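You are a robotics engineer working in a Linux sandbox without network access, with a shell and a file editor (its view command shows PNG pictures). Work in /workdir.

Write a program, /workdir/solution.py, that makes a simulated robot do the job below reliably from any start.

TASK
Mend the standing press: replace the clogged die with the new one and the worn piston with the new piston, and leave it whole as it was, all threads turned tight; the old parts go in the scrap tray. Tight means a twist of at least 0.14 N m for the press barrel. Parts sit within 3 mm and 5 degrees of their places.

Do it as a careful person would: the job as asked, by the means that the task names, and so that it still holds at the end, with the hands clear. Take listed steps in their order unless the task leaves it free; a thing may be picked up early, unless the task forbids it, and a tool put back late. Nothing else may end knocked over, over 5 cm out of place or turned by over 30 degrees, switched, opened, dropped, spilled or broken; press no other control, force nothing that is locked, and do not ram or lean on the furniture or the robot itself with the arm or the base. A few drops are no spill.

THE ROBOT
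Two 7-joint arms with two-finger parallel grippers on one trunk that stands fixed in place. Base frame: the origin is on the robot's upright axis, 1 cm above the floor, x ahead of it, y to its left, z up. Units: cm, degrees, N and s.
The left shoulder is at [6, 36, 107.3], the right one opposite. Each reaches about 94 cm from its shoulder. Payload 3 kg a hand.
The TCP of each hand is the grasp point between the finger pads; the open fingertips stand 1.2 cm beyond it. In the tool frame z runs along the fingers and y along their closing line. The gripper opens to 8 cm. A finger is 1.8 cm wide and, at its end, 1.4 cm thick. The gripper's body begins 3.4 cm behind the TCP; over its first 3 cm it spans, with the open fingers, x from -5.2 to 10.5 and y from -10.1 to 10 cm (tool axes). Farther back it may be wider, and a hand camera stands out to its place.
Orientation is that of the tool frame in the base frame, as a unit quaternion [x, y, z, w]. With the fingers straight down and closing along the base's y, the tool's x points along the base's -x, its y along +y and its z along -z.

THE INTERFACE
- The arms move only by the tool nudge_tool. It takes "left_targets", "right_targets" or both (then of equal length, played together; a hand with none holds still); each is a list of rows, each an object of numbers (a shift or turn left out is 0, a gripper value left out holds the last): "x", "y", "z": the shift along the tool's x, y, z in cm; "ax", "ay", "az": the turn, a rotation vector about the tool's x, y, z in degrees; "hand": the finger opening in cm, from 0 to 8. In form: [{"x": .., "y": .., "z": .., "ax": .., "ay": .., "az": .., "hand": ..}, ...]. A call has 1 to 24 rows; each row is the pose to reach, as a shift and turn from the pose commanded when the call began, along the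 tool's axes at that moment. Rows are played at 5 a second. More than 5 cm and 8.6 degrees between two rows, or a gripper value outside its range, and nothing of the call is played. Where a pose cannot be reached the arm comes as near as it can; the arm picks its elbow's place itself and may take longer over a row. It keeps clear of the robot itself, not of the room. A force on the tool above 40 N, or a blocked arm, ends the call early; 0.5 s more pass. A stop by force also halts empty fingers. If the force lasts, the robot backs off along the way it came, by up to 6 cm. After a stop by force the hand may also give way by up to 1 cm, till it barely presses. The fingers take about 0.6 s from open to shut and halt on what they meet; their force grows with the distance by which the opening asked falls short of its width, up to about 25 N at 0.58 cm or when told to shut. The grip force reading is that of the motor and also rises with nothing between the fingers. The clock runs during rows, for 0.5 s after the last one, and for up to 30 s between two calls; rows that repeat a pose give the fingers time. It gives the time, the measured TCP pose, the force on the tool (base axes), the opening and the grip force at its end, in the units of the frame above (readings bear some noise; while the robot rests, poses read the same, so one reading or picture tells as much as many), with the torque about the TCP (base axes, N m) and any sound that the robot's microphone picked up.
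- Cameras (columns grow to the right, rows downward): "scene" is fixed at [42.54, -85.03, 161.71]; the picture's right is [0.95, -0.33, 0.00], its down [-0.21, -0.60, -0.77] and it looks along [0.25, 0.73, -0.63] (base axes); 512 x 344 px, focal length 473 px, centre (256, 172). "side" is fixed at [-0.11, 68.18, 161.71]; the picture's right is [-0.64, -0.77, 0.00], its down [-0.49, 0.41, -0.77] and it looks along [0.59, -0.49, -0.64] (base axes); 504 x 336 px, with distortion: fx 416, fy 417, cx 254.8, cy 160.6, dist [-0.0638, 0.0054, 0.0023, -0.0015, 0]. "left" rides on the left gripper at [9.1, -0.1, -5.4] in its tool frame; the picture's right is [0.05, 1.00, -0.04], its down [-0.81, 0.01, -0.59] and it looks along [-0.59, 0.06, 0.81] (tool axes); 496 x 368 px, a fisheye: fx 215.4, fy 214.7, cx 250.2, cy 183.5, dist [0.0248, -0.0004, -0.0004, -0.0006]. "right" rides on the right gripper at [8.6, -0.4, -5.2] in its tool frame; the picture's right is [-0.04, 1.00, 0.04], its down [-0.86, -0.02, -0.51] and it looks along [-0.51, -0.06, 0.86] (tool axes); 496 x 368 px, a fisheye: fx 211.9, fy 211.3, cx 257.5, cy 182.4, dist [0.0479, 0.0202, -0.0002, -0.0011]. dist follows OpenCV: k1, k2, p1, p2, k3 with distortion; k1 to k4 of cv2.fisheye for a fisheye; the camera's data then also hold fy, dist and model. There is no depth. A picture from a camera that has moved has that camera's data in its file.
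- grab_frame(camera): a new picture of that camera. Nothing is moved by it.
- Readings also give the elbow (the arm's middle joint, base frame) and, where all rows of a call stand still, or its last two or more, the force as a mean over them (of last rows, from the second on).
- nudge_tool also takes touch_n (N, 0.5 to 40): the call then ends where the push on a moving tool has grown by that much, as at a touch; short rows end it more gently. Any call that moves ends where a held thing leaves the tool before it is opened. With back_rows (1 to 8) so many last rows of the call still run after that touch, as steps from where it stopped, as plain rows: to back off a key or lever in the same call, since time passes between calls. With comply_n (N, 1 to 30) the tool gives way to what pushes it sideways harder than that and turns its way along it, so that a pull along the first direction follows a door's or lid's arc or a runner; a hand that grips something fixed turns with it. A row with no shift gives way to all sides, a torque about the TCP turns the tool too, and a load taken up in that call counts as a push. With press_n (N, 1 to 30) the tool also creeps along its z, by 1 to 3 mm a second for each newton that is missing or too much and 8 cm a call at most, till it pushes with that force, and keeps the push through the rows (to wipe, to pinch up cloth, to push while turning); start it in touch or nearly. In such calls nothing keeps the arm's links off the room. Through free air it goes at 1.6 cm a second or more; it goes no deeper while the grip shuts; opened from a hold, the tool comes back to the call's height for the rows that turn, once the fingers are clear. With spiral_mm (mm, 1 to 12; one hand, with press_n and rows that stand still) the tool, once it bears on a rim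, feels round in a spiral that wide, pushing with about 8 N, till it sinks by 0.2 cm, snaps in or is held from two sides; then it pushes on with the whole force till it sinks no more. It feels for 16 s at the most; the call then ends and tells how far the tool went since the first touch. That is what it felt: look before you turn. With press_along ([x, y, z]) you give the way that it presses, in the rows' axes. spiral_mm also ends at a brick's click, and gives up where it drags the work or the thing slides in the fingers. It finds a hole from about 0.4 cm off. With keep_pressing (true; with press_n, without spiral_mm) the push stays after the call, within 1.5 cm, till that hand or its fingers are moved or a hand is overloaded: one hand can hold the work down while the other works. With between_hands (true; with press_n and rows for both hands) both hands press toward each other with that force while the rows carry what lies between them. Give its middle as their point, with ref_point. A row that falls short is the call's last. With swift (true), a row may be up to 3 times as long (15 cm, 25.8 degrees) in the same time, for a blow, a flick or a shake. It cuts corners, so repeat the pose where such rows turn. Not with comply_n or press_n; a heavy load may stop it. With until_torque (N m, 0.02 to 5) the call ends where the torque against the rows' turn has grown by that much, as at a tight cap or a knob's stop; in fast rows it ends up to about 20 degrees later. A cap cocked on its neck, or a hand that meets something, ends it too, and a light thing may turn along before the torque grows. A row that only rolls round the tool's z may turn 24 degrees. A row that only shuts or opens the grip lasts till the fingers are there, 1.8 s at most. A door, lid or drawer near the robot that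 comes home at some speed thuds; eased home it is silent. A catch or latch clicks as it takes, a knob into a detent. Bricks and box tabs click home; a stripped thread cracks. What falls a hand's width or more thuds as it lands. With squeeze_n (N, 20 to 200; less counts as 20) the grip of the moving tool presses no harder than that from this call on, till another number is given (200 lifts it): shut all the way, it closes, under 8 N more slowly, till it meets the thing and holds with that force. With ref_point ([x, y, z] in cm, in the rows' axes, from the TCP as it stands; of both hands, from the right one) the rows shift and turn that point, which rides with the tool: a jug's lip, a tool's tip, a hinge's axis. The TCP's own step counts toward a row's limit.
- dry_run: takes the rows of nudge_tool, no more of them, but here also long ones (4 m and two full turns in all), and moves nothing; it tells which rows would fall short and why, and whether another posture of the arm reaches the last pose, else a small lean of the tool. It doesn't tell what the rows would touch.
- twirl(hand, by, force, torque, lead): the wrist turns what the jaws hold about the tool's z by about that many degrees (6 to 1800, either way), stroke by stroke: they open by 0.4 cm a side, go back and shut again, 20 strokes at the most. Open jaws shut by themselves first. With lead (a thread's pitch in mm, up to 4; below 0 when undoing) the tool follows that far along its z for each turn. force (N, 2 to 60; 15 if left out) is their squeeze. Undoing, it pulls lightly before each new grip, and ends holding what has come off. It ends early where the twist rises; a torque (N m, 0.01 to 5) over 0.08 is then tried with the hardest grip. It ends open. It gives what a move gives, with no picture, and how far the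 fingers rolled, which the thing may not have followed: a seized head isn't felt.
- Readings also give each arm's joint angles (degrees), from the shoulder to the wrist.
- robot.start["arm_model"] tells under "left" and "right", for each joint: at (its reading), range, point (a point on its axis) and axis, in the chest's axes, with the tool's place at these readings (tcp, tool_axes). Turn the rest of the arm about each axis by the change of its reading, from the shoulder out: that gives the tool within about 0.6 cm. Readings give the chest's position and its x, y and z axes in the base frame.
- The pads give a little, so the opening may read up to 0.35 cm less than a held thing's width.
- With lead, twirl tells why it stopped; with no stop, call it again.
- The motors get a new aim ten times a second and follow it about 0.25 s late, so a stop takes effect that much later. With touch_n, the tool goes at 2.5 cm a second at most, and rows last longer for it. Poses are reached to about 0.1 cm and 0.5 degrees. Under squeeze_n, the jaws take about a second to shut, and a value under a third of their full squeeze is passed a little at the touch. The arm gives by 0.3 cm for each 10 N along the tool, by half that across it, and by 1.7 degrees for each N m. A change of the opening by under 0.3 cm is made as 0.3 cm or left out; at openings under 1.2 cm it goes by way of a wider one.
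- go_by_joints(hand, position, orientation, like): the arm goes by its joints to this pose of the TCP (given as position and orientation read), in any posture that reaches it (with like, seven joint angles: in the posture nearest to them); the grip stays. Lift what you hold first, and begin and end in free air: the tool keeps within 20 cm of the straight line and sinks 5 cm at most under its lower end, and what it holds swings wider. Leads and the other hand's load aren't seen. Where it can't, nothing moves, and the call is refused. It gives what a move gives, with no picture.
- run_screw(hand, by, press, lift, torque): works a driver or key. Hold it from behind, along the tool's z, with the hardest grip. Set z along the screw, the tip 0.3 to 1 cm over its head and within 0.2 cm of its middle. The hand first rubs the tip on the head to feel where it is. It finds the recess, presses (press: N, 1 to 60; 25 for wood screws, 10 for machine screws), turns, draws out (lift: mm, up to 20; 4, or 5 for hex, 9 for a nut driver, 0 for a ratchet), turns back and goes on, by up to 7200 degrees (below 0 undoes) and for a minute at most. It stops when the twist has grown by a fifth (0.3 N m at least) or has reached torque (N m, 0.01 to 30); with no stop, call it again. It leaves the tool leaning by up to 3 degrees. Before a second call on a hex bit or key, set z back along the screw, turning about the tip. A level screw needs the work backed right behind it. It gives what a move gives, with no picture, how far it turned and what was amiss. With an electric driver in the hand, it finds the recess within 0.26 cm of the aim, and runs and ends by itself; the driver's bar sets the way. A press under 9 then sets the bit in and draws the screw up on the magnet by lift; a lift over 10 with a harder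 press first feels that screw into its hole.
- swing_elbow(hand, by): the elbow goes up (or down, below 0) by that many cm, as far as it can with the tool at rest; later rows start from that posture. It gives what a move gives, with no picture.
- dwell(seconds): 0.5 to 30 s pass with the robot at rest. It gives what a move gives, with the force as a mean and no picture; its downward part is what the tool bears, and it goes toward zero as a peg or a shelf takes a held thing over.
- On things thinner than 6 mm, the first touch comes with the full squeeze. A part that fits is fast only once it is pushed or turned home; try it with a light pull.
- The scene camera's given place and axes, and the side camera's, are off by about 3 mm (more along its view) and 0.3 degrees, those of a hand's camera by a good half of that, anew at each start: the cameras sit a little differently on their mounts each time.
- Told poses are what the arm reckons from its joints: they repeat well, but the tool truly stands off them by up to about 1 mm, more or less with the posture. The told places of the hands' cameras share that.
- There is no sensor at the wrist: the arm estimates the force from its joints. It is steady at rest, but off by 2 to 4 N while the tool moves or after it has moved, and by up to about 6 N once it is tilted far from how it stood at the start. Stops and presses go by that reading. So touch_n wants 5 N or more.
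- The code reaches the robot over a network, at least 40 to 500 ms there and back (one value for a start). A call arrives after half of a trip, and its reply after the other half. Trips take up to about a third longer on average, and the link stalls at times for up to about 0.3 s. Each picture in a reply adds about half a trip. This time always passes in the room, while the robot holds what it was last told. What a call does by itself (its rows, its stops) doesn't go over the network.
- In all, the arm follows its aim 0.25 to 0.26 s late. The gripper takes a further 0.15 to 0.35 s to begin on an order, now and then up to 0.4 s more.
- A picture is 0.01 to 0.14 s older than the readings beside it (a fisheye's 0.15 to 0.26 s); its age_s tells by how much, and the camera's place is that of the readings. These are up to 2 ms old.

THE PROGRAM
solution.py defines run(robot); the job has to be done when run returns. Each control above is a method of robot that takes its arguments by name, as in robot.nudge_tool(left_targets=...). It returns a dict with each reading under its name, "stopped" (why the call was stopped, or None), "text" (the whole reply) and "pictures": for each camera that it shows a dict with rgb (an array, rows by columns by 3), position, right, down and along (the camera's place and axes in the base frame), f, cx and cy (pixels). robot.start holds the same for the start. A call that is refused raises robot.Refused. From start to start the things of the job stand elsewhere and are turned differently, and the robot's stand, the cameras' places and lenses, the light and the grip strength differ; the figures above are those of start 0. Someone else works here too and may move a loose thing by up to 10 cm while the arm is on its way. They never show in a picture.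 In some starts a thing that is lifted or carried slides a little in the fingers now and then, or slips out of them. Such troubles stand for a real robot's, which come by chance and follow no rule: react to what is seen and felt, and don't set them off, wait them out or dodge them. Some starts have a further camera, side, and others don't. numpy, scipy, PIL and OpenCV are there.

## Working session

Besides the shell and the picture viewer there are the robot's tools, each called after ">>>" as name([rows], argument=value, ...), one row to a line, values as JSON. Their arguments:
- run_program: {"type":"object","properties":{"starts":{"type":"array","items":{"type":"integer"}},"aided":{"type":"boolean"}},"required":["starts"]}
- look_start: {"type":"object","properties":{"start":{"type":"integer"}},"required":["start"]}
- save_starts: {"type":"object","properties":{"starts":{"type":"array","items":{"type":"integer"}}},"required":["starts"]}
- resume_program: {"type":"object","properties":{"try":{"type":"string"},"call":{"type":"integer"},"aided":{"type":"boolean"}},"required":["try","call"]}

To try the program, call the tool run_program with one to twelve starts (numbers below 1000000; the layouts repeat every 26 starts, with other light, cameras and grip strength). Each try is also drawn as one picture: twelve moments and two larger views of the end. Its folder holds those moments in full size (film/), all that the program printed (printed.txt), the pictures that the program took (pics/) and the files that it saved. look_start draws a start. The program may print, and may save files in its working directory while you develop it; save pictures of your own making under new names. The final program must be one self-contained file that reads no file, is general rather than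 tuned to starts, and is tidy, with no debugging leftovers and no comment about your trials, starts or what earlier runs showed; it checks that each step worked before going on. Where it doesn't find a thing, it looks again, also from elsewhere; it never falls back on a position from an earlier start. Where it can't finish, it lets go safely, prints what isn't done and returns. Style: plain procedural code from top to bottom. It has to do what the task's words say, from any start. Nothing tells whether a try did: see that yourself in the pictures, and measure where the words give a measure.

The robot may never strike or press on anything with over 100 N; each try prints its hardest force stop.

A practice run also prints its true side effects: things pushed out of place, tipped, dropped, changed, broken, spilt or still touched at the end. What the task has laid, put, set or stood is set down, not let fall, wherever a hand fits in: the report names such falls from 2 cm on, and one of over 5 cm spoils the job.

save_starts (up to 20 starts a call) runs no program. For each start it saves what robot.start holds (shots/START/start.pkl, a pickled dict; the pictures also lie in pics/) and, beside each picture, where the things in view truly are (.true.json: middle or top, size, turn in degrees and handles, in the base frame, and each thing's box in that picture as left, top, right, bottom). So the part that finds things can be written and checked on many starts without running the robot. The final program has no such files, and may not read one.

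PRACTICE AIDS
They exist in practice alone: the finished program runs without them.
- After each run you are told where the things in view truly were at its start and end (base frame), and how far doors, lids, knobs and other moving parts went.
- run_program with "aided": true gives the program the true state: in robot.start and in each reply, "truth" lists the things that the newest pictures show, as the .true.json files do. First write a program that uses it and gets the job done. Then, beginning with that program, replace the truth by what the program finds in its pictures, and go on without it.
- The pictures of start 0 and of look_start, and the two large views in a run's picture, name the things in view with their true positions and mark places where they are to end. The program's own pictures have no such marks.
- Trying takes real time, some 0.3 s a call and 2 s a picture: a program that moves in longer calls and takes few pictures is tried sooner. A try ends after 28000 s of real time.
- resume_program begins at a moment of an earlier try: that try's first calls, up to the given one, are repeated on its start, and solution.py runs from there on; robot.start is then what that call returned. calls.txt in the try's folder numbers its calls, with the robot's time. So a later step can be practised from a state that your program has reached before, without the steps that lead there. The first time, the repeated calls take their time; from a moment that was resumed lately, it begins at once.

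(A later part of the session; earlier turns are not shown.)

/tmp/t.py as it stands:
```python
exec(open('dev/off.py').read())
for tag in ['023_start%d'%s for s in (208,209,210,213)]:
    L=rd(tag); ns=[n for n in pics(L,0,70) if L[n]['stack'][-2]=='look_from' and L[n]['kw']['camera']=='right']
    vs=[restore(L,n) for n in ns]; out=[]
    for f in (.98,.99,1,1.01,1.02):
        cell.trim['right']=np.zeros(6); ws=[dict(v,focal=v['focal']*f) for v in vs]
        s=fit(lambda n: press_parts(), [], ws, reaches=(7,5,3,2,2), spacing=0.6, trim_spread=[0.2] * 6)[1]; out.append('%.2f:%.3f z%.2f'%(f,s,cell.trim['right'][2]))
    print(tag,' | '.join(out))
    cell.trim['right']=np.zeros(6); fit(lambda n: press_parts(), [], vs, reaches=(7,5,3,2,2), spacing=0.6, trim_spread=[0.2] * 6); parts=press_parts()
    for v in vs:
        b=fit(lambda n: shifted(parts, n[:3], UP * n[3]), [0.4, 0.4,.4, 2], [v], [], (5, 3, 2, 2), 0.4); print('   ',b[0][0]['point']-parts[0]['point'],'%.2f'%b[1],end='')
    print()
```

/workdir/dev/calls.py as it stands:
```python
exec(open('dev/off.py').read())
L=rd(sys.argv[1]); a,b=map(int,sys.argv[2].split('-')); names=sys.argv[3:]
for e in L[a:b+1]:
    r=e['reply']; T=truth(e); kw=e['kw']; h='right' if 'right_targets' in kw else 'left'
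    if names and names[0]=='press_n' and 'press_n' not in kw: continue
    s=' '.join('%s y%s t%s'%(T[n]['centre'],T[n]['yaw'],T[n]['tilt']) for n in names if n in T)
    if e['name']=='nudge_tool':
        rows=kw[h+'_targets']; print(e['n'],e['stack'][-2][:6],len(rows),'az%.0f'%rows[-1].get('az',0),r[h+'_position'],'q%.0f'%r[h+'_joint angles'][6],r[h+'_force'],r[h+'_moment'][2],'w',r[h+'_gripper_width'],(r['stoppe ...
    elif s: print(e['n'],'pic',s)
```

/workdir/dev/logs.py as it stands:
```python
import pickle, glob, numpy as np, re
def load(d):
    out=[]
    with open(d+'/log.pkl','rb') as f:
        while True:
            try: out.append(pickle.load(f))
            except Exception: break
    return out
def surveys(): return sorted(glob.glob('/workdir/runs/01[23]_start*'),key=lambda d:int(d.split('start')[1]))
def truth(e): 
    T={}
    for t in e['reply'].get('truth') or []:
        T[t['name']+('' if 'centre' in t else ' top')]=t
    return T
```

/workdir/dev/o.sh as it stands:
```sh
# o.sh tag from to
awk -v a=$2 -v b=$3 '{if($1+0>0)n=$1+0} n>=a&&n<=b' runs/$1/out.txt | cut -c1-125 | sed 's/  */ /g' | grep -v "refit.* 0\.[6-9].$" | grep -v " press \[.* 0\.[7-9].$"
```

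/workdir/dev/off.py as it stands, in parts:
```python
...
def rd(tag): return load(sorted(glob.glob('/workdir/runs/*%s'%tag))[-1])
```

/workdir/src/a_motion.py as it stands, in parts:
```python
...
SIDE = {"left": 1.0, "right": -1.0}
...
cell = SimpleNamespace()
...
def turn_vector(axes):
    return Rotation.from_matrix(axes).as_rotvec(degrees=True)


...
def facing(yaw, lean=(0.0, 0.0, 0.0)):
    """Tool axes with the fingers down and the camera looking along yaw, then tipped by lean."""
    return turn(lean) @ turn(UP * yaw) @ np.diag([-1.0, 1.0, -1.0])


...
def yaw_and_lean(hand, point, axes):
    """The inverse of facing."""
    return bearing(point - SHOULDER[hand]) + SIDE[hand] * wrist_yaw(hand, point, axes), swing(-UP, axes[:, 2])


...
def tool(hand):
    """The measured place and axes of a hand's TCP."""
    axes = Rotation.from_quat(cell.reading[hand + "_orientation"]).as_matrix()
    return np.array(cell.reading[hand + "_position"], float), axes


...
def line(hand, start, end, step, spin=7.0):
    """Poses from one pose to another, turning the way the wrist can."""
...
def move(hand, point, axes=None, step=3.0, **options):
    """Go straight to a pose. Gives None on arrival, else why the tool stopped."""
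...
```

```bash
cd /workdir && cat src/d_find.py
```

```text
# ---------------------------------------------------------------- finding things

PARTS = {"bar": ("bar", "red"), "barrel": ("barrel", "brass"), "block": ("block", "tan"),
         "stand": ("stand", "wood"),
         "worn piston": ("piston", "pink"), "new piston": ("piston", "white"),
         "clogged die": ("die", "tarnish"), "new die": ("die", "brass")}
SCRAP = ("worn piston", "clogged die")
GROUNDED = ("block", "stand")
# The press from the bottom up: the height of each part's middle, and how far above that it first meets its mate's rim.
SEAT_HEIGHT = {"die": 5.75, "barrel": 8.05, "piston": 9.95, "bar": 14.15}
RIM = {"die": 0.4, "barrel": 0.8, "piston": 5.0, "bar": 1.95}
MAP_CORNER, MAP_STEP, MAP_SIZE = np.array([30.0, -70.0]), 0.5, (180, 310)


def map_points(z):
    """The middles of the cells of the map of the work place, at one height."""
    return np.dstack([np.dstack(np.indices(MAP_SIZE)) * MAP_STEP + MAP_CORNER, np.full(MAP_SIZE, z)])


def map_value(grid, points, *layer):
    cells = np.clip(np.round((points[..., :2] - MAP_CORNER) / MAP_STEP), 0, np.subtract(MAP_SIZE, 1)).astype(int)
    return grid[(*layer, cells[..., 0], cells[..., 1])]


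def seen_at(views, images, points, others=(), doubt=0.3):
    """The mean of per-view images at points in the room, over the views that show each point."""
    total, count = np.zeros(points.shape[:-1]), np.full(points.shape[:-1], doubt)
    for view, image in zip(views, images):
        pixels = project(view, points)
        shown = sample(view["clear"], pixels) > 0.5
        for item in others:
            shown[shown] = ~screened(item, camera(view)[0], points[shown], -0.15)
        total += shown * sample(image, pixels)
        count += shown
    return total / count


def seat(name, stand=None):
    """A part as it sits in the whole press."""
    stand, shape = stand or cell.things["stand"], PARTS[name][0]
    return dict(stand, solids=SHAPES[shape], shape=shape, point=to_base(stand, UP * SEAT_HEIGHT[shape]))


def whole_press(stand):
    return [stand, seat("bar", stand), seat("barrel", stand), seat("worn piston", stand)]


def strongest(scores, count, apart):
    """The indices of the highest peaks of an array."""
    peaks = np.argwhere((scores == ndimage.maximum_filter(scores, apart)) & (scores > 0))
    return [tuple(peak) for peak in peaks[np.argsort(-scores[tuple(peaks.T)])[:count]]]


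def find_press(views):
    """The whole press, from its bar and bench as two wooden strips one above the other."""
    woods = [colour_map(view, "wood") for view in views]
    tables, yaws = np.arange(66.0, 83.0, 2.0), np.arange(0, 180, 6)
    layers = [seen_at(views, woods, map_points(z)) for z in np.arange(tables[0] + 4, tables[-1] + 15, 2.0)]
    offsets = (np.dstack([*np.indices((71, 71)), np.full((71, 71), 35)]) - 35) * MAP_STEP
    scores = np.zeros((len(tables), len(yaws)) + MAP_SIZE, np.float32)
    for k, yaw in enumerate(yaws):
        along, across = np.abs(offsets @ heading(yaw)), np.abs(offsets @ heading(yaw + 90))
        kernels = []
        for half in (3.0, 1.5):
            inside = (along < 13) & (across < half)
            around = (along < 16.5) & (across < half + 3) & ~inside
            kernels.append(inside / inside.sum() - 0.8 * around / around.sum())
        for j in range(len(tables)):
            scores[j, k] = np.minimum(cv2.filter2D(layers[j], -1, kernels[0]), cv2.filter2D(layers[j + 5], -1, kernels[1]))
    fits = []
    for j, k, row, column in strongest(scores, 5, (1, 5, 9, 9)):
        guess = whole_press(thing("stand", map_points(tables[j])[row, column], turn(UP * yaws[k])))
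        fits.append(fit(lambda n: shifted(guess, n[:3], UP * n[3], n[4]), [2, 2, 2, 5, 0.04], views,
                        reaches=(9, 7, 5, 4, 3, 2), spacing=0.8))
    items, share = max(fits, key=lambda found: found[1], default=(None, 0))
    return items[0] if share > 0.4 else None


def edge_points(item, spacing):
    """Points in the room along all edges of an item."""
    return to_base(item, outline(item, to_base(item, [50.0, 0.0, 0.0]), spacing)[0])


def end_of(item, side):
    """The middle of a part's top (side 1) or foot (side -1)."""
    return to_base(item, side * UP * max(side * middle[2] + half[2] for _, middle, half in item["solids"]))


def lowest(item):
    return edge_points(item, 0.4)[:, 2].min()


def attitudes(shape):
    """The ways in which a loose thing of this shape may lie."""
    if shape in ("bar", "stand", "block"):
        return [turn(UP * yaw) for yaw in (range(0, 360, 15) if shape == "block" else range(0, 180, 6))]
    tips, step = ((0, 35, 90), 60) if shape == "die" else ((0, 90, 180), 20)
    return [turn(UP * yaw) @ turn([0, tip, 0]) for tip in tips for yaw in range(0, 360 if tip % 180 else 1, step)]


def leanings(item):
    """The ways in which a part may be propped up or tipped, about a plain guess at it."""
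    if item["shape"] == "bar":
        angles = (-5, 0, 5), range(-30, 31, 10), (0, 45, 90, 135)
    elif 1 < tilt(item) < 179:
        angles = (-20, -10, 0, 10, 20), range(-48, 49, 12), (0,)
    else:
        angles = range(0, 360, 30), (12, 24, 36, 48), (0,)
    return [turn(UP * yaw) @ item["axes"] @ turn([0, pitch, 0]) @ turn([tip, 0, 0])
            for yaw, pitch, tip in itertools.product(*angles)]


def tilt(item):
    return length(swing(UP, item["axes"][:, 2]))


def on_edge(item):
    return item["shape"] == "bar" and abs(item["axes"][2, 1]) > abs(item["axes"][2, 2])


def rest(name, item, match, views):
    """Prefer a pose in which the part stands flat on something, if the pictures bear it out."""
    axis = item["axes"][:, 2] * (-1 if item["shape"] == "die" and tilt(item) > 90 else 1)
    if name == "bar":
        item = dict(item, axes=item["axes"] @ turn([180 * (item["axes"][2, 1:].sum() < 0), 0, 0]))
        level = turn(UP * bearing(item["axes"][:, 0])) @ turn([90 * on_edge(item), 0, 0])
    else:
        item = dict(item, axes=turn(UP * bearing(axis)) @ turn([0, length(swing(UP, axis)), 0]))
        level = turn([0, 0 if axis[2] > 0 else 180, 0])
    choices = [(item, match - 0.05)]
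    if level[:, 2] @ item["axes"][:, 2] > 0.7:
        flat = dict(item, axes=level)
        under = at_height(item["point"], lowest(flat))[None]
        floors = [cell.table] + [to_base(other, solid[1] + solid[2] * UP)[2] for other in other_things(name)
                                 for solid in other["solids"] if distance(dict(other, solids=[solid]), under) < 1.5]
        for floor in floors:
            if abs(floor - lowest(flat)) < 1.5:
                guess = dict(flat, point=flat["point"] + UP * (floor - lowest(flat)))
                choices.append(judge(name, guess, views, [0.5, 0.5, 1e-4, 1e-4, 1e-4, 3]))
    return max(choices, key=lambda pair: pair[1])


def overlap(item, places, views, colours):
    """How well the item's silhouette, put at each of the places, covers its colour and no more."""
    shared, joint = np.zeros(len(places)), np.full(len(places), 0.1)
    for view, colour in zip(views, colours):
        inside = covered(view, item)
        if inside.sum() < 20:
            continue
        band = int(2 + 0.2 * np.sqrt(inside.sum()))
        around = cv2.dilate(inside.astype(np.uint8), np.ones((2 * band + 1,) * 2)) > inside
        left, top, width, height = cv2.boundingRect((inside | around).astype(np.uint8))
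        window = np.s_[top:top + height, left:left + width]
        corners = project(view, places) - project(view, item["point"]) + [left, top]
        low = np.floor(np.clip(corners.min(0), -200, 500))
        size = tuple((np.clip(corners.max(0) - low, 0, 500) + [width + 2, height + 2]).astype(int).tolist())
        known, mine = (cv2.warpAffine(image, np.c_[np.eye(2), -low], size) for image in colour)
        hit, due, spill = (sample(cv2.matchTemplate(image, mask[window].astype(np.float32), cv2.TM_CCORR), corners - low)
                           for image, mask in ((mine, inside), (known, inside), (mine, around)))
        shared += hit / inside.sum()
        joint += (due + spill) / inside.sum()
    return shared / joint


def colour_evidence(name, views, point):
    """For each view, the pixels that can tell of a part near the point, and those with its colour."""
    evidence = []
    for view in views:
        known = view["clear"].copy()
        eye = camera(view)[0]
        across = turn(swing(UP, unit(point - eye)))[:, :2].T
        disc = point + np.mgrid[-6:6.1:0.25, -6:6.1:0.25].reshape(2, -1).T @ across
        blocked = np.zeros(len(disc), bool)
        for item in other_things(name):
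            blocked |= screened(item, eye, disc + 2.0 * unit(eye - disc))
        for pixel in project(view, disc[blocked]).round().astype(int).tolist():
            cv2.circle(known, pixel, int(1 + 45 / length(point - eye)), 0, -1)
        evidence.append((known, known * colour_map(view, PARTS[name][1]).astype(np.float32)))
    return evidence


def other_things(*names):
    """All things but the named ones, where the stand includes what is mounted on it."""
    names = (*names, *cell.mounted) if "stand" in names else names
    return [item for name, item in cell.things.items() if name not in names]


def marks_match(bar, views):
    """How well the bar's ends and holes match: only they tell where it lies along its length."""
    marks = dict(bar, solids=[box((x, x), 1.5, 0.7) for x in (-13.5, 13.5)] + bar["solids"][1:])
    return fit(lambda n: shifted([marks], n), [0.05] * 3, views, [bar, *other_things("bar")], (3, 2), 0.15)[1]


def judge(name, item, views, spread, reaches=(5, 3, 2)):
    """Refine a guess at a part's pose. Gives the part and how well it matches (0 to 1)."""
    (item,), share = fit(lambda n: shifted([item], n[:3], n[3:]), spread, views, other_things(name), reaches)
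    if name == "bar":
        share *= ramp(marks_match(item, views), 0.1, 0.7)
    sunk = item["shape"] == "piston" and distance(cell.things["barrel"], end_of(item, -1)) < 0
    shown = dict(item, solids=item["solids"][1:]) if sunk else item
    cover = overlap(shown, item["point"][None], views, colour_evidence(name, views, item["point"]))[0]
    return item, np.sqrt(max(0.0, share * cover))


def guess_poses(name, views, point, span, ways):
    """The three poses round a point, as (cover, item), in which a thing's silhouette covers its colour best."""
    shape, evidence, guesses = PARTS[name][0], colour_evidence(name, views, point), []
    steps = np.mgrid[-span:span + 0.1:1 / 3, -span:span + 0.1:1 / 3, -3:3.1:1 / 3].reshape(3, -1).T
    for axes in ways:
        item = thing(shape, point, axes)
        if name in GROUNDED or lowest(item) < cell.table:
            item["point"][2] += cell.table - lowest(item)
        gaps = lowest(item) + steps[:, 2] - cell.table
        places = item["point"] + steps[(gaps > -0.2) & (gaps < (0.2 if name in GROUNDED else 9))]
        covers = overlap(item, places, views, evidence)
        guesses.append((covers.max(), dict(item, point=places[covers.argmax()])))
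    return sorted(guesses, key=lambda guess: -guess[0])[:3]


def search_press(name, views):
    """The poses, with their matches, of a part that may have dropped into its seat or onto the rim over it."""
    shape = PARTS[name][0]
    if len(set(cell.mounted) - {name}) != list(SEAT_HEIGHT).index(shape):
        return []
    pitches, freedom, reaches = (range(-6, 7, 3), 3, (9, 7, 5, 3, 2)) if name == "bar" else ((0,), 1e-4, (5, 3, 2))
    return [judge(name, shifted([seat(name)], z * UP, pitch * seat(name)["axes"][:, 1])[0], views,
                  [0.2] * 3 + [freedom] * 3, reaches) for z in np.arange(0, RIM[shape] + 0.5, 0.5) for pitch in pitches]


def locate(name, views, near, radius):
    """Search views from several places for a loose part, however it lies. Gives it and its match."""
    (shape, colour), grounded = PARTS[name], name in GROUNDED
    heights = {"block": [0.6], "stand": [4.0]}.get(shape, np.arange(0.7, 9.0))
    cells = np.stack([map_points(cell.table + z) for z in heights])
    inside = (length((cells - near)[..., :2]) < radius) & cell.in_reach
    rivals = [item for item in other_things(name, *cell.lost) if item["shape"] in ("die", "piston", "barrel") and not grounded]
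    for rival in rivals:
        inside[inside] = distance(rival, cells[inside]) > 0.8
    scores = np.zeros(inside.shape)
    scores[inside] = seen_at(views, [colour_map(view, colour) for view in views], cells[inside], other_things(name), 0.6)
    blur = 4.0 if grounded else 1.5
    scores = ndimage.gaussian_filter(scores, (0.5, blur, blur)) - 0.8 * ndimage.gaussian_filter(scores, (0, 4 * blur, 4 * blur))
    span, guesses = {"bar": 12.0, "stand": 12.0, "block": 5.0}.get(shape, 2.5), []
    for peak in strongest(scores - 0.1, 5, (7, 9, 9)):
        guesses += guess_poses(name, views, cells[peak], span, attitudes(shape))
    if guesses and not grounded:
        _, plain = max(guesses, key=lambda guess: guess[0])
        guesses += guess_poses(name, views, plain["point"], min(span, 4.0), leanings(plain))
    spread = [1, 1, 1e-4, 1e-4, 1e-4, 10] if grounded else [1, 1, 1, 10, 10, 10]
    reaches = (9, 7, 5, 3, 2) if grounded or shape == "bar" else (5, 3, 2)
    guesses = [item for cover, item in guesses if cover > 0.7 * max(best for best, _ in guesses)]
    if shape == "bar":
        fits = [fit(lambda n: shifted([item], n[:3], n[3:]), spread, views, other_things(name), reaches) for item in guesses]
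        guesses = [max((shifted([bar], x * bar["axes"][:, 0])[0] for x in np.arange(-8, 8, 0.25)),
                       key=lambda item: marks_match(item, views))
                   for (bar,), _ in sorted(fits, key=lambda found: -found[1])[:3]]
    found = [judge(name, item, views, spread, reaches) for item in guesses]
    if shape == "block":
        found += [judge(name, shifted([item], 0, UP * 180)[0], views, spread) for item, _ in found]
    if not grounded:
        found = [rest(name, item, match, views) for item, match in found if not embedded(item, rivals)]
        found = [(item, match * (0.75 if embedded(item, other_things(name, *cell.lost)) else 1)) for item, match in found]
        found += search_press(name, views)
    return max(found, key=lambda pair: pair[1], default=(None, 0.0))


def distance(item, points):
    """The signed distance of points from the item's solids."""
    own, gaps = to_own(item, points), [np.full(points.shape[:-1], 99.0)]
    for kind, middle, half in item["solids"]:
        if kind != "hole":
            over = np.abs(own - middle) - half
            if kind == "cylinder":
                over = np.stack([length((own - middle)[..., :2]) - half[0], over[..., 2]], -1)
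            gaps.append(length(np.maximum(over, 0)) + np.minimum(over.max(-1), 0))
    return np.min(gaps, 0) * item["scale"]


def embedded(item, others):
    return any(distance(other, item["point"]) < 0.3 for other in others)


def dark_walls(view):
    return colour_map(view, "table") * ramp(cv2.morphologyEx(view["light"], cv2.MORPH_BLACKHAT, np.ones((35, 35))), 0.05, 0.45)


def find_tray(views):
    """The scrap tray, from its four dark walls round a floor of the table's colour, or None."""
    rim = 2.9
    cells = map_points(cell.table + 0.75 * rim)
    tables = [colour_map(view, "table") for view in views]
    dark = ndimage.maximum_filter(seen_at(views, map(dark_walls, views), cells, other_things("tray")), 2)
    floor = ramp(ndimage.uniform_filter(seen_at(views, tables, cells, other_things("tray"), 0.01), 20), 0.4, 0.65)
    halves, best = np.arange(10, 19), (0.13, None)
    for yaw in range(0, 90, 3):
        sides = []
        for way in (heading(yaw)[:2], heading(yaw + 90)[:2]):
            offsets = np.dstack(np.indices((25, 25))) - 12
            across, along = np.abs(offsets @ way), np.abs(offsets @ [way[1], -way[0]])
            core, flank = ramp(across, 1.2, 0.2) * (along < 9), ramp(np.abs(across - 4), 1.5, 0.5) * (along < 9)
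            lines = cv2.filter2D(dark, -1, core / core.sum() - 0.7 * flank / flank.sum())
            sides.append(np.array([np.minimum(*(cv2.warpAffine(lines, np.c_[np.eye(2), k * way[::-1]], MAP_SIZE[::-1])
                                                for k in (-half, half))) for half in halves]))
        first, second = (side.max(0) for side in sides)
        scores = floor * (np.minimum(first, second) + (first + second) / 2) / 2
        peak = np.unravel_index(scores.argmax(), MAP_SIZE)
        if scores[peak] > best[0]:
            x, y = (halves[side[:, peak[0], peak[1]].argmax()] * MAP_STEP for side in sides)
            solids = [box(x, y, (0, 0.5))] + [box((k * x - 0.5, k * x + 0.5), y, (0, rim)) for k in (-1, 1)] \
                + [box(x, (k * y - 0.5, k * y + 0.5), (0, rim)) for k in (-1, 1)]
            best = scores[peak], dict(solids=solids, shape="tray", point=at_height(cells[peak], cell.table),
                                      axes=turn(UP * yaw), scale=1.0)
    return best[1]


def map_clutter(views):
    """Chart the bare table, and how high the things that the job doesn't name may stand on it."""
    tables, plain = [], []
    for view in views:
        tables.append(ndimage.minimum_filter(colour_map(view, "table"), 3))
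        detail = np.abs(cv2.GaussianBlur(view["light"], (0, 0), 0.7) - cv2.GaussianBlur(view["light"], (0, 0), 2.5))
        plain.append(tables[-1] * ramp(ndimage.maximum_filter(detail, 3), 0.07, 0.035))
    cells = map_points(cell.table)
    known = np.zeros(MAP_SIZE, bool)
    for item in cell.things.values():
        for z in (0.5, 2.0, 4.0, 6.5):
            known |= distance(item, cells + z * UP) < 1.2
    marked = (seen_at(views, plain, cells, other_things()) < 0.55) & ~known
    cell.bare = ~ndimage.binary_opening(ndimage.binary_closing(marked, iterations=2) | marked, np.ones((4, 4)))
    patches, _ = ndimage.label(ndimage.binary_opening(cell.bare, iterations=2))
    main = np.argwhere(patches == map_value(patches, cell.things["stand"]["point"]))[:, ::-1]
    hull = cv2.convexHull(main.astype(np.int32))
    top = cv2.fillConvexPoly(np.zeros(MAP_SIZE, np.uint8), hull, 1) > 0
    cell.bare &= top
    cell.top = np.maximum.accumulate(top, 0)
    # Behind the table's front edge, a place counts as filled up to where some view shows the table through it.
    columns = np.flatnonzero(top.any(0))
    rows = top.argmax(0)[columns]
    slope = np.median(rows[30:] - rows[:-30]) / 30
    front = slope * np.arange(MAP_SIZE[1]) + np.median(rows - slope * columns)
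    hidden = (np.arange(MAP_SIZE[0])[:, None] > front + 4) & ~cell.bare
    heights = 2.2 * hidden
    for z in range(2, 28):
        hidden[hidden] = seen_at(views, tables, cells[hidden] + z * UP) < 0.05
        heights[hidden] = z + 1
    cell.clutter = np.array([cv2.dilate(heights, cv2.getStructuringElement(cv2.MORPH_ELLIPSE, (4 * radius + 1,) * 2))
                             for radius in range(7)])
    reach = np.min([length((cells - shoulder)[..., :2]) for shoulder in SHOULDER.values()], 0)
    cell.in_reach = cell.top & (reach < 93) & (ndimage.minimum_filter(heights, 5) < 14)
```

```bash
cd /workdir && sh dev/o.sh 026_start256 490 620 | cut -c1-220 | head -70; python dev/calls.py 026_start256 528-545 | cut -c1-260
```

```text
496 lower left -> -0.02
497 feel left -> -0.02
498 == install new piston t825
498 == put_aside new piston t825
498 == pick new piston left lean4 c10.6 t825
508 grasp [1.51 0. 0.89] p-89.7 w2.27
510 == set_down t846
510 == set_down t846
512 check_grasp -> 0.00
512 grasp [1.51 0. 0.89] p-89.7 w2.27
515 lower left -> 0.01
532 locate new piston -> [68. 19.99 74.54] t87 0.81
533 == put_aside new piston t878
533 == pick new piston right lean37 c7.9 t878
install new piston: the right hand stopped on its way (the arm fell short)
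539 == install new piston t901
539 == put_aside new piston t901
539 == pick new piston right lean27 c10.3 t901
install new piston: the right hand stopped on its way (the arm fell short)
543 == install new piston t908
543 == put_aside new piston t908
543 == pick new piston left lean3 c11.3 t908
554 grasp [2.82 0. 0.84] p90.1 w2.88
556 == set_down t938
556 == set_down t938
560 check_grasp -> 0.00
560 grasp [2.82 0. 0.84] p90.1 w2.88
563 lower left -> -0.04
580 locate new piston -> [70.12 13.94 74.58] t86 0.78
581 == put_aside new piston t974
581 == pick new piston right lean46 c7.7 t974
593 grasp [1.86 0. 2.54] p40.0 w2.91
595 == set_down t1006
599 check_grasp -> 0.00
599 grasp [1.86 0. 2.54] p40.0 w2.91
602 lower right -> 0.05
608 == pick new piston left lean0 c0.0 t1027
620 grasp [ 0.05 -0. 3.27] p0.1 w2.91
528 move 4 az-0 [68.0, 20.03, 98.13] q-43 [-1.0, 1.3, -1.5] -0.13 w 8.0  
529 move 13 az90 [68.04, 20.08, 98.17] q-130 [-1.5, -0.3, 0.6] -0.05 w 8.0  
530 move 4 az-0 [67.98, 19.94, 86.17] q-126 [-2.3, 0.1, 0.1] -0.16 w 8.0  
533 reach_ 2 az0 [44.13, -44.05, 106.14] q12 [0.6, 1.0, 1.4] 0.07 w 5.18  
534 move 4 az-0 [67.99, 20.02, 96.63] q-129 [-1.4, -0.3, 0.1] -0.26 w 8.0  
535 move 22 az-150 [44.05, 43.97, 106.01] q-16 [-0.5, -1.0, -0.4] -0.14 w 8.0  
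536 move 24 az-156 [59.82, 1.08, 91.87] q-80 [2.5, 2.2, 0.3] 0.1 w 5.18  
537 move 9 az-60 [64.45, 14.13, 87.8] q-125 [1.2, 2.8, 3.4] 0.06 w 5.18  
538 move 4 az-13 [64.43, 14.14, 87.82] q-124 [1.0, 2.7, 3.3] 0.07 w 5.18  
539 reach_ 2 az0 [64.43, 14.14, 87.82] q-124 [1.1, 2.9, 3.3] 0.06 w 5.18  
540 move 1 az-0 [64.45, 14.13, 88.06] q-124 [-0.2, 2.9, 1.9] -0.08 w 5.18  
541 move 24 az166 [64.46, 14.12, 88.08] q-121 [0.5, 1.7, 1.7] -0.18 w 5.18  
542 move 24 az163 [64.43, 14.13, 87.86] q-118 [2.4, 1.2, 2.5] 0.13 w 5.18  
543 reach_ 2 az0 [44.01, 43.95, 106.03] q-16 [-0.2, 0.0, -0.6] -0.16 w 5.18  
544 move 24 az156 [48.04, -32.41, 102.24] q14 [-0.3, 2.2, 0.1] 0.04 w 5.18  
545 move 6 az40 [43.95, -44.03, 105.95] q38 [-0.5, 1.3, 1.6] -0.02 w 5.18  
```

View /workdir/runs/026_start256/film.png

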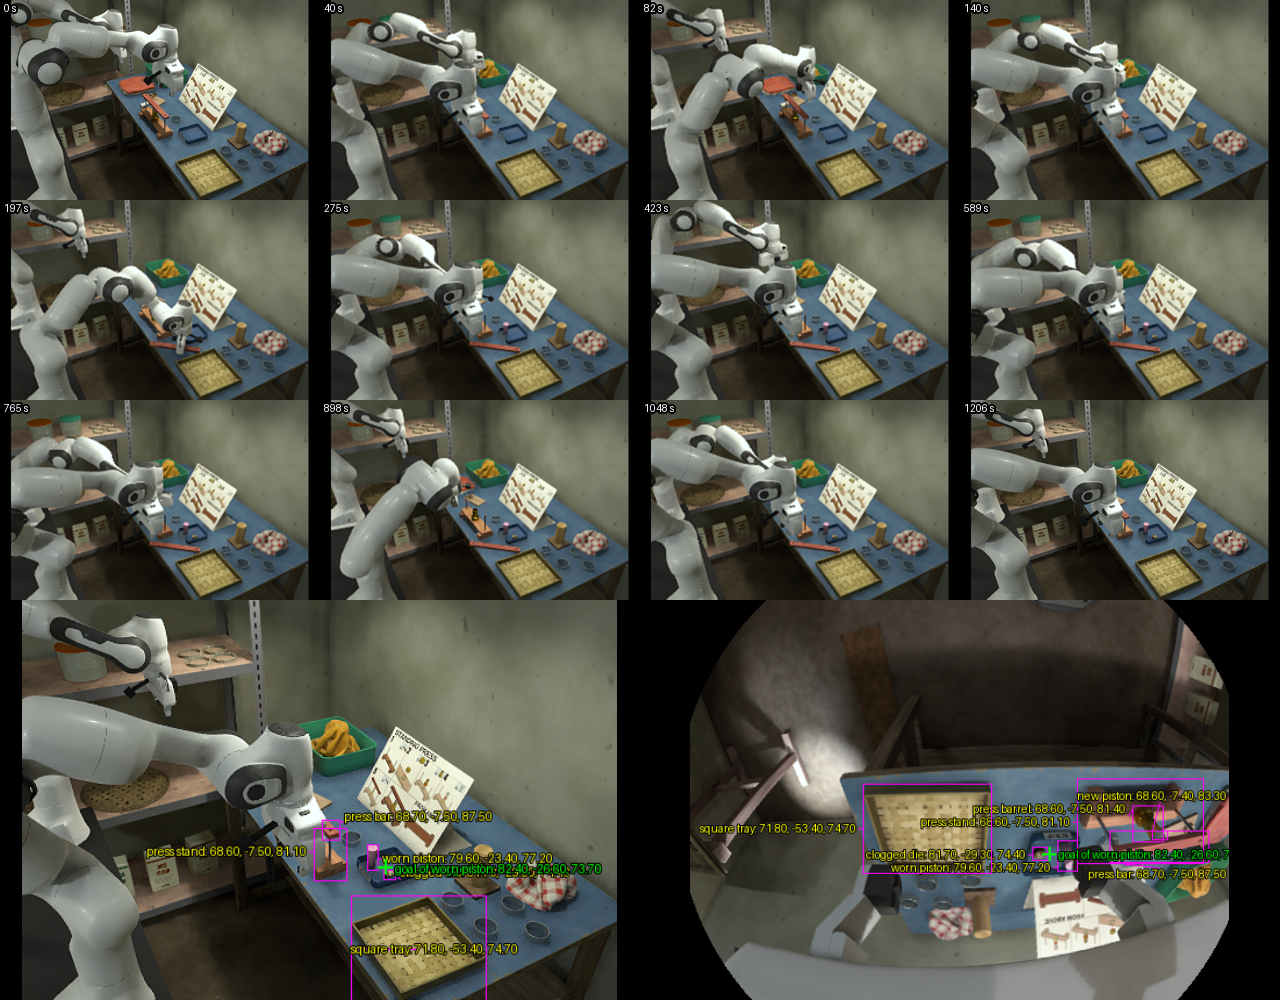

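```bash
cd /workdir && ls runs/026_start256 | head; cat dev/calls.py | head -30; python - <<'E'
import pickle,glob
f=glob.glob('/workdir/runs/026_start256/*.pkl');print(f)
E
sed -n 535,545p runs/026_start256/calls.txt | cut -c1-400
```

```text
calls.txt
film
film.png
log.pkl
out.txt
pics
printed.txt
solution.py
exec(open('dev/off.py').read())
L=rd(sys.argv[1]); a,b=map(int,sys.argv[2].split('-')); names=sys.argv[3:]
for e in L[a:b+1]:
    r=e['reply']; T=truth(e); kw=e['kw']; h='right' if 'right_targets' in kw else 'left'
    if names and names[0]=='press_n' and 'press_n' not in kw: continue
    s=' '.join('%s y%s t%s'%(T[n]['centre'],T[n]['yaw'],T[n]['tilt']) for n in names if n in T)
    if e['name']=='nudge_tool':
        rows=kw[h+'_targets']; print(e['n'],e['stack'][-2][:6],len(rows),'az%.0f'%rows[-1].get('az',0),r[h+'_position'],'q%.0f'%r[h+'_joint angles'][6],r[h+'_force'],r[h+'_moment'][2],'w',r[h+'_gripper_width'],(r['stopped'] or '')[4:16],s)
    elif s: print(e['n'],'pic',s)
['/workdir/runs/026_start256/log.pkl']
535 892.1 s nudge_tool
536 897.7 s nudge_tool
537 900.0 s nudge_tool
538 900.9 s nudge_tool
539 905.0 s nudge_tool
540 905.8 s nudge_tool
541 906.6 s nudge_tool
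542 907.5 s nudge_tool
543 912.3 s nudge_tool
544 917.8 s nudge_tool
545 919.6 s nudge_tool
```

```bash
cd /workdir && python - <<'E'
exec(open('dev/off.py').read())
L=rd('026_start256')
for e in L[536:546]:
    r=e['reply']
    print(e['n'],r['right_joint angles'],r['right_elbow'],r['right_orientation'],r['stopped'])
    t=r.get('text','')
    print('   ',[l[:300] for l in t.split('\n') if not l.startswith(('left_','right_','chest','clock'))][:4])
E
```

```text
536 [156.7, -41.3, -122.4, 116.6, -69.0, 26.0, -80.2] [30.97, -39.08, 128.1] [0.958, -0.171, 0.145, -0.178] None
    ["right joints allow a turn about the tool's z of: [200.0, -130.0]"]
537 [163.7, -98.6, -90.5, 92.8, -120.8, 62.9, -124.6] [38.3, -36.8, 102.5] [0.93, 0.219, 0.264, -0.133] None
    ['right hand out of reach, approached as far as the arm can: row 8 (row 8: joint 1, 2 at its end (1 is at the shoulder); short by 2.2 cm and 7.0 degrees)', "right joints allow a turn about the tool's z of: [240.0, -80.0]"]
538 [163.7, -98.6, -90.6, 92.8, -120.8, 62.8, -124.4] [38.3, -36.8, 102.5] [0.93, 0.219, 0.265, -0.134] None
    ['right hand out of reach, approached as far as the arm can: row 1 (row 1: joint 1, 2 at its end (1 is at the shoulder); short by 2.4 cm and 3.0 degrees)', "right joints allow a turn about the tool's z of: [240.0, -80.0]"]
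539 [163.7, -98.6, -90.6, 92.8, -120.8, 62.8, -124.4] [38.3, -36.8, 102.5] [0.93, 0.219, 0.265, -0.134] None
    ["right joints allow a turn about the tool's z of: [240.0, -80.0]"]
540 [163.7, -98.4, -90.4, 92.9, -120.6, 63.0, -124.5] [38.3, -36.9, 102.59] [0.93, 0.219, 0.265, -0.134] None
    ["right joints allow a turn about the tool's z of: [240.0, -80.0]"]
541 [163.7, -98.6, -90.2, 92.9, -120.7, 63.4, -121.1] [38.28, -36.8, 102.51] [0.936, 0.19, 0.259, -0.141] None
    ['right hand out of reach, approached as far as the arm can: row 1 (row 1: joint 1, 2 at its end (1 is at the shoulder); short by 0.2 cm and 3.0 degrees)', "right joints allow a turn about the tool's z of: [240.0, -80.0]"]
542 [163.8, -99.0, -90.1, 92.8, -121.1, 63.5, -118.2] [38.3, -36.78, 102.4] [0.941, 0.165, 0.256, -0.146] None
    ['right hand out of reach, approached as far as the arm can: row 1 (row 1: joint 1, 2 at its end (1 is at the shoulder); short by 0.3 cm and 3.0 degrees)', "right joints allow a turn about the tool's z of: [230.0, -90.0]"]
543 [163.8, -99.0, -90.1, 92.8, -121.1, 63.5, -118.2] [38.3, -36.78, 102.4] [0.941, 0.166, 0.256, -0.146] None
    ["left joints allow a turn about the tool's z of: [250.0, -180.0]"]
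544 [87.4, -80.8, -68.7, 143.3, -68.6, 88.4, 13.8] [12.29, -67.01, 115.3] [-0.338, 0.939, 0.023, 0.054] None
    ["right joints allow a turn about the tool's z of: [150.0, -220.0]"]
545 [70.4, -77.7, -61.4, 142.1, -59.6, 96.6, 37.6] [2.72, -66.69, 117.89] [0.0, 1.0, 0.003, 0.001] None
    ["right joints allow a turn about the tool's z of: [120.0, -250.0]"]
```

```bash
cd /workdir && python - <<'E'
exec(open('dev/off.py').read())
import glob,os
for d in sorted(glob.glob('runs/02[3456]_start*')):
    tag=os.path.basename(d)
    try: L=rd(tag)
    except Exception as ex: print(tag,ex); continue
    out=[]
    for h in ('left','right'):
        Q=np.array([e['reply'][h+'_joint angles'] for e in L if h+'_joint angles' in e['reply']])
        E=np.array([e['reply'][h+'_elbow'] for e in L if h+'_elbow' in e['reply']])
        out.append('%s j1 %4.0f..%4.0f j3 %4.0f..%4.0f elbz %.0f'%(h[0],Q[:,0].min(),Q[:,0].max(),Q[:,2].min(),Q[:,2].max(),E[:,2].min()))
    short=sum('out of reach' in e['reply'].get('text','') for e in L)
    print(tag[:3],tag[9:],' | '.join(out),'short',short)
E
```

```text
023 208 l j1  -16..  37 j3  -16..  41 elbz 111 | r j1   -1..  41 j3  -31..  30 elbz 117 short 0
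023 209 l j1  -59..  35 j3  -18..  59 elbz 117 | r j1   -4..  55 j3  -57..  28 elbz 117 short 0
023 210 l j1  -30..  34 j3  -25..  42 elbz 113 | r j1    7..  56 j3  -43..  27 elbz 112 short 0
023 211 l j1  -14..  30 j3  -21..  39 elbz 116 | r j1   -0..  47 j3  -30..  31 elbz 118 short 0
023 212 l j1  -15..  45 j3  -18..  42 elbz 108 | r j1    2..  45 j3  -30..  29 elbz 111 short 0
023 213 l j1   -2..  46 j3  -28..  40 elbz 112 | r j1   -6..  60 j3  -38..  26 elbz 118 short 1
023 214 l j1  -27..  45 j3  -36..  45 elbz 114 | r j1   -3..  46 j3  -30..  30 elbz 114 short 0
023 215 l j1   -6..  53 j3  -26..  44 elbz 110 | r j1   -0..  43 j3  -32..  24 elbz 122 short 0
023 216 l j1  -17..  38 j3  -31..  40 elbz 108 | r j1    0..  44 j3  -27..  32 elbz 113 short 0
023 217 l j1  -12..  39 j3  -15..  43 elbz 114 | r j1   -2..  43 j3  -31..  21 elbz 122 short 0
023 218 l j1  -29..  35 j3  -31..  37 elbz 110 | r j1    5..  44 j3  -33..  28 elbz 124 short 0
023 219 l j1  -16..  37 j3  -34..  43 elbz 109 | r j1    1..  42 j3  -30..  28 elbz 108 short 0
024 220 l j1   -9..  54 j3  -26..  44 elbz 112 | r j1    1..  45 j3  -32..  24 elbz 118 short 0
024 221 l j1  -22..  28 j3  -14..  46 elbz 111 | r j1   -0..  49 j3  -32..  31 elbz 117 short 0
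024 222 l j1  -24..  29 j3  -20..  50 elbz 117 | r j1    3..  45 j3  -29..  30 elbz 110 short 0
024 223 l j1  -15..  37 j3  -18..  46 elbz 112 | r j1    2..  44 j3  -30..  28 elbz 119 short 0
024 224 l j1  -15..  46 j3  -25..  46 elbz 115 | r j1   -3..  40 j3  -27..  31 elbz 114 short 0
024 225 l j1  -25..  81 j3  -77..  40 elbz 108 | r j1    4..  46 j3  -33..  28 elbz 111 short 0
024 226 l j1  -20..  35 j3  -17..  42 elbz 113 | r j1   -0..  45 j3  -31..  28 elbz 115 short 0
024 227 l j1  -13..  41 j3  -18..  44 elbz 112 | r j1   -1..  45 j3  -35..  22 elbz 118 short 0
024 228 l j1  -61..  44 j3  -50..  66 elbz 111 | r j1    2..  48 j3  -35..  25 elbz 118 short 0
024 229 l j1  -48..  30 j3  -24..  53 elbz 114 | r j1   -4..  46 j3  -29..  30 elbz 114 short 0
024 230 l j1  -46..  66 j3  -42..  61 elbz 111 | r j1   -7.. 116 j3 -133..  28 elbz 111 short 8
024 231 l j1  -17..  31 j3  -18..  38 elbz 113 | r j1   -0..  47 j3  -29..  31 elbz 117 short 0
025 229 l j1  -17..  37 j3  -36..  40 elbz 114 | r j1    0..  41 j3  -28..  30 elbz 115 short 0
025 232 l j1  -14..  39 j3  -19..  44 elbz 114 | r j1   -1..  43 j3  -30..  26 elbz 113 short 0
025 233 l j1  -29..  33 j3  -35..  35 elbz 108 | r j1    7..  47 j3  -34..  29 elbz 124 short 0
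025 234 l j1  -17..  36 j3  -13..  45 elbz 111 | r j1    1..  43 j3  -30..  29 elbz 117 short 0
025 235 l j1  -11..  38 j3  -18..  39 elbz 111 | r j1   -4..  35 j3  -26..  28 elbz 115 short 1
025 236 l j1  -40..  32 j3  -22..  52 elbz 113 | r j1  -10..  46 j3  -28..  32 elbz 113 short 0
025 237 l j1  -15..  32 j3  -22..  40 elbz 116 | r j1   -1..  46 j3  -30..  31 elbz 115 short 0
025 238 l j1 -140..  37 j3  -18.. 133 elbz 100 | r j1    1..  43 j3  -29..  30 elbz 111 short 21
025 239 l j1   -2..  48 j3  -30..  39 elbz 113 | r j1   -8..  32 j3  -29..  27 elbz 119 short 1
025 240 l j1  -25..  51 j3  -24..  43 elbz 124 | r j1   -6..  42 j3  -27..  32 elbz 113 short 0
025 241 l j1   -9..  53 j3  -29..  43 elbz 108 | r j1   -1..  43 j3  -30..  25 elbz 122 short 0
025 242 l j1  -17..  39 j3  -33..  39 elbz 108 | r j1    3..  45 j3  -33..  30 elbz 113 short 0
026 238 l j1  -46..  32 j3  -16..  68 elbz 106 | r j1  -10..  46 j3  -29..  30 elbz 111 short 0
026 243 l j1  -11..  40 j3  -16..  43 elbz 114 | r j1   -2..  42 j3  -38..  21 elbz 123 short 0
026 244 l j1  -32..  35 j3  -27..  38 elbz 110 | r j1    7..  44 j3  -35..  27 elbz 124 short 0
026 245 l j1  -14..  38 j3  -31..  43 elbz 116 | r j1    1..  42 j3  -35..  28 elbz 109 short 0
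026 246 l j1  -10..  58 j3  -28..  45 elbz 112 | r j1   -2..  42 j3  -30..  26 elbz 121 short 0
026 247 l j1  -20..  28 j3  -18..  44 elbz 111 | r j1    0..  49 j3  -48..  30 elbz 117 short 0
026 248 l j1  -25..  28 j3  -11..  52 elbz 116 | r j1    2..  45 j3  -36..  30 elbz 110 short 0
026 251 l j1  -30..  36 j3  -23..  42 elbz 107 | r j1    2..  43 j3  -28..  30 elbz 114 short 0
026 254 l j1  -22..  47 j3  -29..  40 elbz 111 | r j1    1..  48 j3  -44..  29 elbz 117 short 0
026 256 l j1  -23..  61 j3  -37..  44 elbz 113 | r j1   -6.. 164 j3 -122..  26 elbz 102 short 4
026 262 l j1  -50..  42 j3  -23..  64 elbz 109 | r j1    8..  67 j3  -41..  25 elbz 113 short 0
026 264 l j1  -48..  35 j3  -15..  68 elbz 106 | r j1  -11..  45 j3  -28..  30 elbz 111 short 0
```

```bash
cd /workdir && cp solution.py /tmp/sol_026.py && python - <<'E'
exec(open('dev/off.py').read())
L=rd('026_start256')
for n in (533,536,537,538):
    e=L[n]; r=e['reply']
    print(n,r['right_joint angles'],r['right_position'],r['right_orientation'],e['kw'].get('right_targets',[None])[-1])
E
cat src/a_motion.py > /tmp/t.py; cat >> /tmp/t.py <<'E'

def run(robot):
    vars(cell).update(robot=robot, reading=robot.start)
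    cell.aim = {hand: tool(hand) for hand in SIDE}
    for hand in SIDE:
        move(hand, np.array([44.0, 44.0 * SIDE[hand], 106.0]), facing(0))
    hand = "right"
    print(cell.reading["right_joint angles"])
    def rows(poses):
        start, start_axes = cell.aim[hand]
        out = []
        for point, axes in poses:
            numbers = np.r_[(point - start) @ start_axes, turn_vector(start_axes.T @ axes)]
            out.append(dict(zip(("x", "y", "z", "ax", "ay", "az"), numbers.round(4).tolist())))
        return out
    mid = np.array([59.82, 1.08, 91.87]), Rotation.from_quat([0.958, -0.171, 0.145, -0.178]).as_matrix()
    y, l = yaw_and_lean(hand, *mid)
    t = 33 / 24
    end = cell.aim[hand][0] + t * (mid[0] - cell.aim[hand][0]), facing(y * t, l * t)
    print(y * t, l * t, end)
    for step, spin in ((5, 15), (20, 60)):
        poses = line(hand, cell.aim[hand], end, step, spin)
        r = robot.dry_run(right_targets=rows(poses))
        print(len(poses), {k: v for k, v in r.items() if k != "pictures"})
    poses = line(hand, cell.aim[hand], mid, 5, 15)
    r = robot.dry_run(right_targets=rows(poses))
    print(len(poses), {k: v for k, v in r.items() if k != "pictures"})
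E
cp /tmp/t.py solution.py
```

```text
533 [36.7, -38.2, -44.4, 146.1, -28.1, 66.2, 11.6] [44.13, -44.05, 106.14] [0.001, 1.0, 0.001, -0.002] {'hand': 5.2361579774047655}
536 [156.7, -41.3, -122.4, 116.6, -69.0, 26.0, -80.2] [59.82, 1.08, 91.87] [0.958, -0.171, 0.145, -0.178] {'x': -15.7165, 'y': 45.1083, 'z': 14.2036, 'ax': 24.134, 'ay': -28.7594, 'az': -156.0172}
537 [163.7, -98.6, -90.5, 92.8, -120.8, 62.9, -124.6] [64.45, 14.13, 87.8] [0.93, 0.219, 0.264, -0.133] {'x': -2.3156, 'y': -14.4026, 'z': 11.654, 'ax': 5.141, 'ay': 9.2193, 'az': -59.9824}
538 [163.7, -98.6, -90.6, 92.8, -120.8, 62.8, -124.4] [64.43, 14.14, 87.82] [0.93, 0.219, 0.265, -0.134] {'x': -2.5991, 'y': -1.6472, 'z': 9.1218, 'ax': 0.2594, 'ay': 2.3106, 'az': -13.4665}
```

>>> run_program(starts=[256], aided=true)

```text
start 256: the program ran to its end; ended at 5 s after 5 calls; force stops 0; side effects: none; picture: runs/027_start256/film.png
truly, at the start (base frame, cm): press stand middle [68.5, -7.5, 81.1], turned -91.0 degrees; new die middle [83.9, 20.7, 75.2], turned 136.0 degrees; new piston middle [72.8, 14.1, 74.6], turned 119.0 degrees; press bar middle [68.5, -7.5, 87.5], turned -91.0 degrees; press barrel middle [68.5, -7.5, 81.4], turned -91.0 degrees; worn piston middle [68.5, -7.5, 83.3], turned -91.0 degrees; scrap tray top [82.4, -26.6, 73.7], turned -97.0 degrees; folded red t-shirt middle [78.9, 38.6, 76.4], turned -91.0 degrees; spares block middle [81.5, 16.7, 74.7], turned -73.0 degrees; folded white t-shirt middle [78.6, 38.9, 74.3], turned -94.0 degrees
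truly, at the end (base frame, cm): press stand middle [68.5, -7.5, 81.1], turned -91.0 degrees; new die middle [83.9, 20.7, 75.2], turned 136.0 degrees; new piston middle [72.8, 14.1, 74.6], turned 119.0 degrees; press bar middle [68.5, -7.5, 87.5], turned -91.0 degrees; press barrel middle [68.5, -7.5, 81.4], turned -91.0 degrees; worn piston middle [68.5, -7.5, 83.3], turned -91.0 degrees; scrap tray top [82.4, -26.6, 73.7], turned -97.0 degrees; square tray middle [71.8, -53.4, 74.7], turned -95.0 degrees
text': 'right hand would fall short: row 4 (row 4: joint 7 at its end (1 is at the shoulder); short by 0.8 cm and 15.0 degrees; another posture of the arm reaches the last pose)', 'right hand would fall short': 'row 4 (row 4: joint 7 at its end (1 is at the shoulder); short by 0.8 cm and 15.0 degrees; another posture of the arm reaches the last pose)', 'truth': [{'name': 'press stand', 'centre': [68.5, -7.5, 81.1], 'size': [27.3, 9.1, 15.6], 'yaw': -91.0, 'tilt': 0, 'foot_top_z': [73.3, 88.9]}, {'name': 'new die', 'centre': [83.9, 20.7, 75.2], 'size': [3.0, 3.0, 1.4], 'yaw': 136.0, 'tilt': 0, 'foot_top_z': [74.5, 75.9]}, {'name': 'new piston', 'centre': [72.8, 14.1, 74.6], 'size': [3.0, 3.0, 7.1], 'yaw': 119.0, 'tilt': 87, 'foot_top_z': [72.7, 76.6]}, {'name': 'press bar', 'centre': [68.5, -7.5, 87.5], 'size': [27.3, 3.0, 1.4], 'yaw': -91.0, 'tilt': 0, 'foot_top_z': [86.8, 88.3]}, {'name': 'press barrel', 'centre': [68.5, -7.5, 81.4], 'size': [4.6, 4.6, 6.9], 'yaw': -91.0, 'tilt': 0, 'foot_top_z': [77.9, 84.8]}, {'name': 'worn piston', 'centre': [68.5, -7.5, 83.3], 'size': [3.0, 3.0, 7.1], 'yaw': -91.0, 'tilt': 0, 'foot_top_z': [79.8, 86.8]}, {'name': 'scrap tray', 'top': [82.4, -26.6, 73.7], 'size': [10.8, 12.2], 'yaw': -97.0}, {'name': 'square tray', 'centre': [71.8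, -53.4, 74.7], 'size': [23.3, 23.3, 2.9], 'yaw': -95.0, 'tilt': 0, 'foot_top_z': [73.3, 76.2]}]}
11 {'stopped': None, 'text': 'every row is in reach', 'every row is in reach': '', 'truth': [{'name': 'press stand', 'centre': [68.5, -7.5, 81.1], 'size': [27.3, 9.1, 15.6], 'yaw': -91.0, 'tilt': 0, 'foot_top_z': [73.3, 88.9]}, {'name': 'new die', 'centre': [83.9, 20.7, 75.2], 'size': [3.0, 3.0, 1.4], 'yaw': 136.0, 'tilt': 0, 'foot_top_z': [74.5, 75.9]}, {'name': 'new piston', 'centre': [72.8, 14.1, 74.6], 'size': [3.0, 3.0, 7.1], 'yaw': 119.0, 'tilt': 87, 'foot_top_z': [72.7, 76.6]}, {'name': 'press bar', 'centre': [68.5, -7.5, 87.5], 'size': [27.3, 3.0, 1.4], 'yaw': -91.0, 'tilt': 0, 'foot_top_z': [86.8, 88.3]}, {'name': 'press barrel', 'centre': [68.5, -7.5, 81.4], 'size': [4.6, 4.6, 6.9], 'yaw': -91.0, 'tilt': 0, 'foot_top_z': [77.9, 84.8]}, {'name': 'worn piston', 'centre': [68.5, -7.5, 83.3], 'size': [3.0, 3.0, 7.1], 'yaw': -91.0, 'tilt': 0, 'foot_top_z': [79.8, 86.8]}, {'name': 'scrap tray', 'top': [82.4, -26.6, 73.7], 'size': [10.8, 12.2], 'yaw': -97.0}, {'name': 'square tray', 'centre': [71.8, -53.4, 74.7], 'size': [23.3, 23.3, 2.9], 'yaw': -95.0, 'tilt': 0, 'foot_top_z': [73.3, 76.2]}]}
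```

```bash
cd /workdir && cat src/*.py > solution.py && sed "s/, 'truth'.*//" runs/027_start256/printed.txt | cut -c1-600
```

```text
[-4.9, -27.7, -6.7, 148.1, -3.5, 59.3, -9.0]
219.6685379972161 [ 23.81110677 -27.67028737   0.        ] (array([65.758125, 17.986875, 86.569375]), array([[ 0.62106183,  0.64105595,  0.45092069],
       [ 0.51039446, -0.76741754,  0.38803069],
       [ 0.59479383, -0.01084363, -0.80380515]]))
15 {'stopped': None, 'text': 'right hand would fall short: row 13, 14, 15 (row 13: joint 7 at its end (1 is at the shoulder); short by 0.5 cm and 35.0 degrees; another posture of the arm reaches the last pose)', 'right hand would fall short': 'row 13, 14, 15 (row 13: joint 7 at its end (1 is at the shoulder); short by 0.5 cm and 35.0 degrees; another posture of the arm reaches the last pose)'
4 {'stopped': None, 'text': 'right hand would fall short: row 4 (row 4: joint 7 at its end (1 is at the shoulder); short by 0.8 cm and 15.0 degrees; another posture of the arm reaches the last pose)', 'right hand would fall short': 'row 4 (row 4: joint 7 at its end (1 is at the shoulder); short by 0.8 cm and 15.0 degrees; another posture of the arm reaches the last pose)'
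11 {'stopped': None, 'text': 'every row is in reach', 'every row is in reach': ''
```

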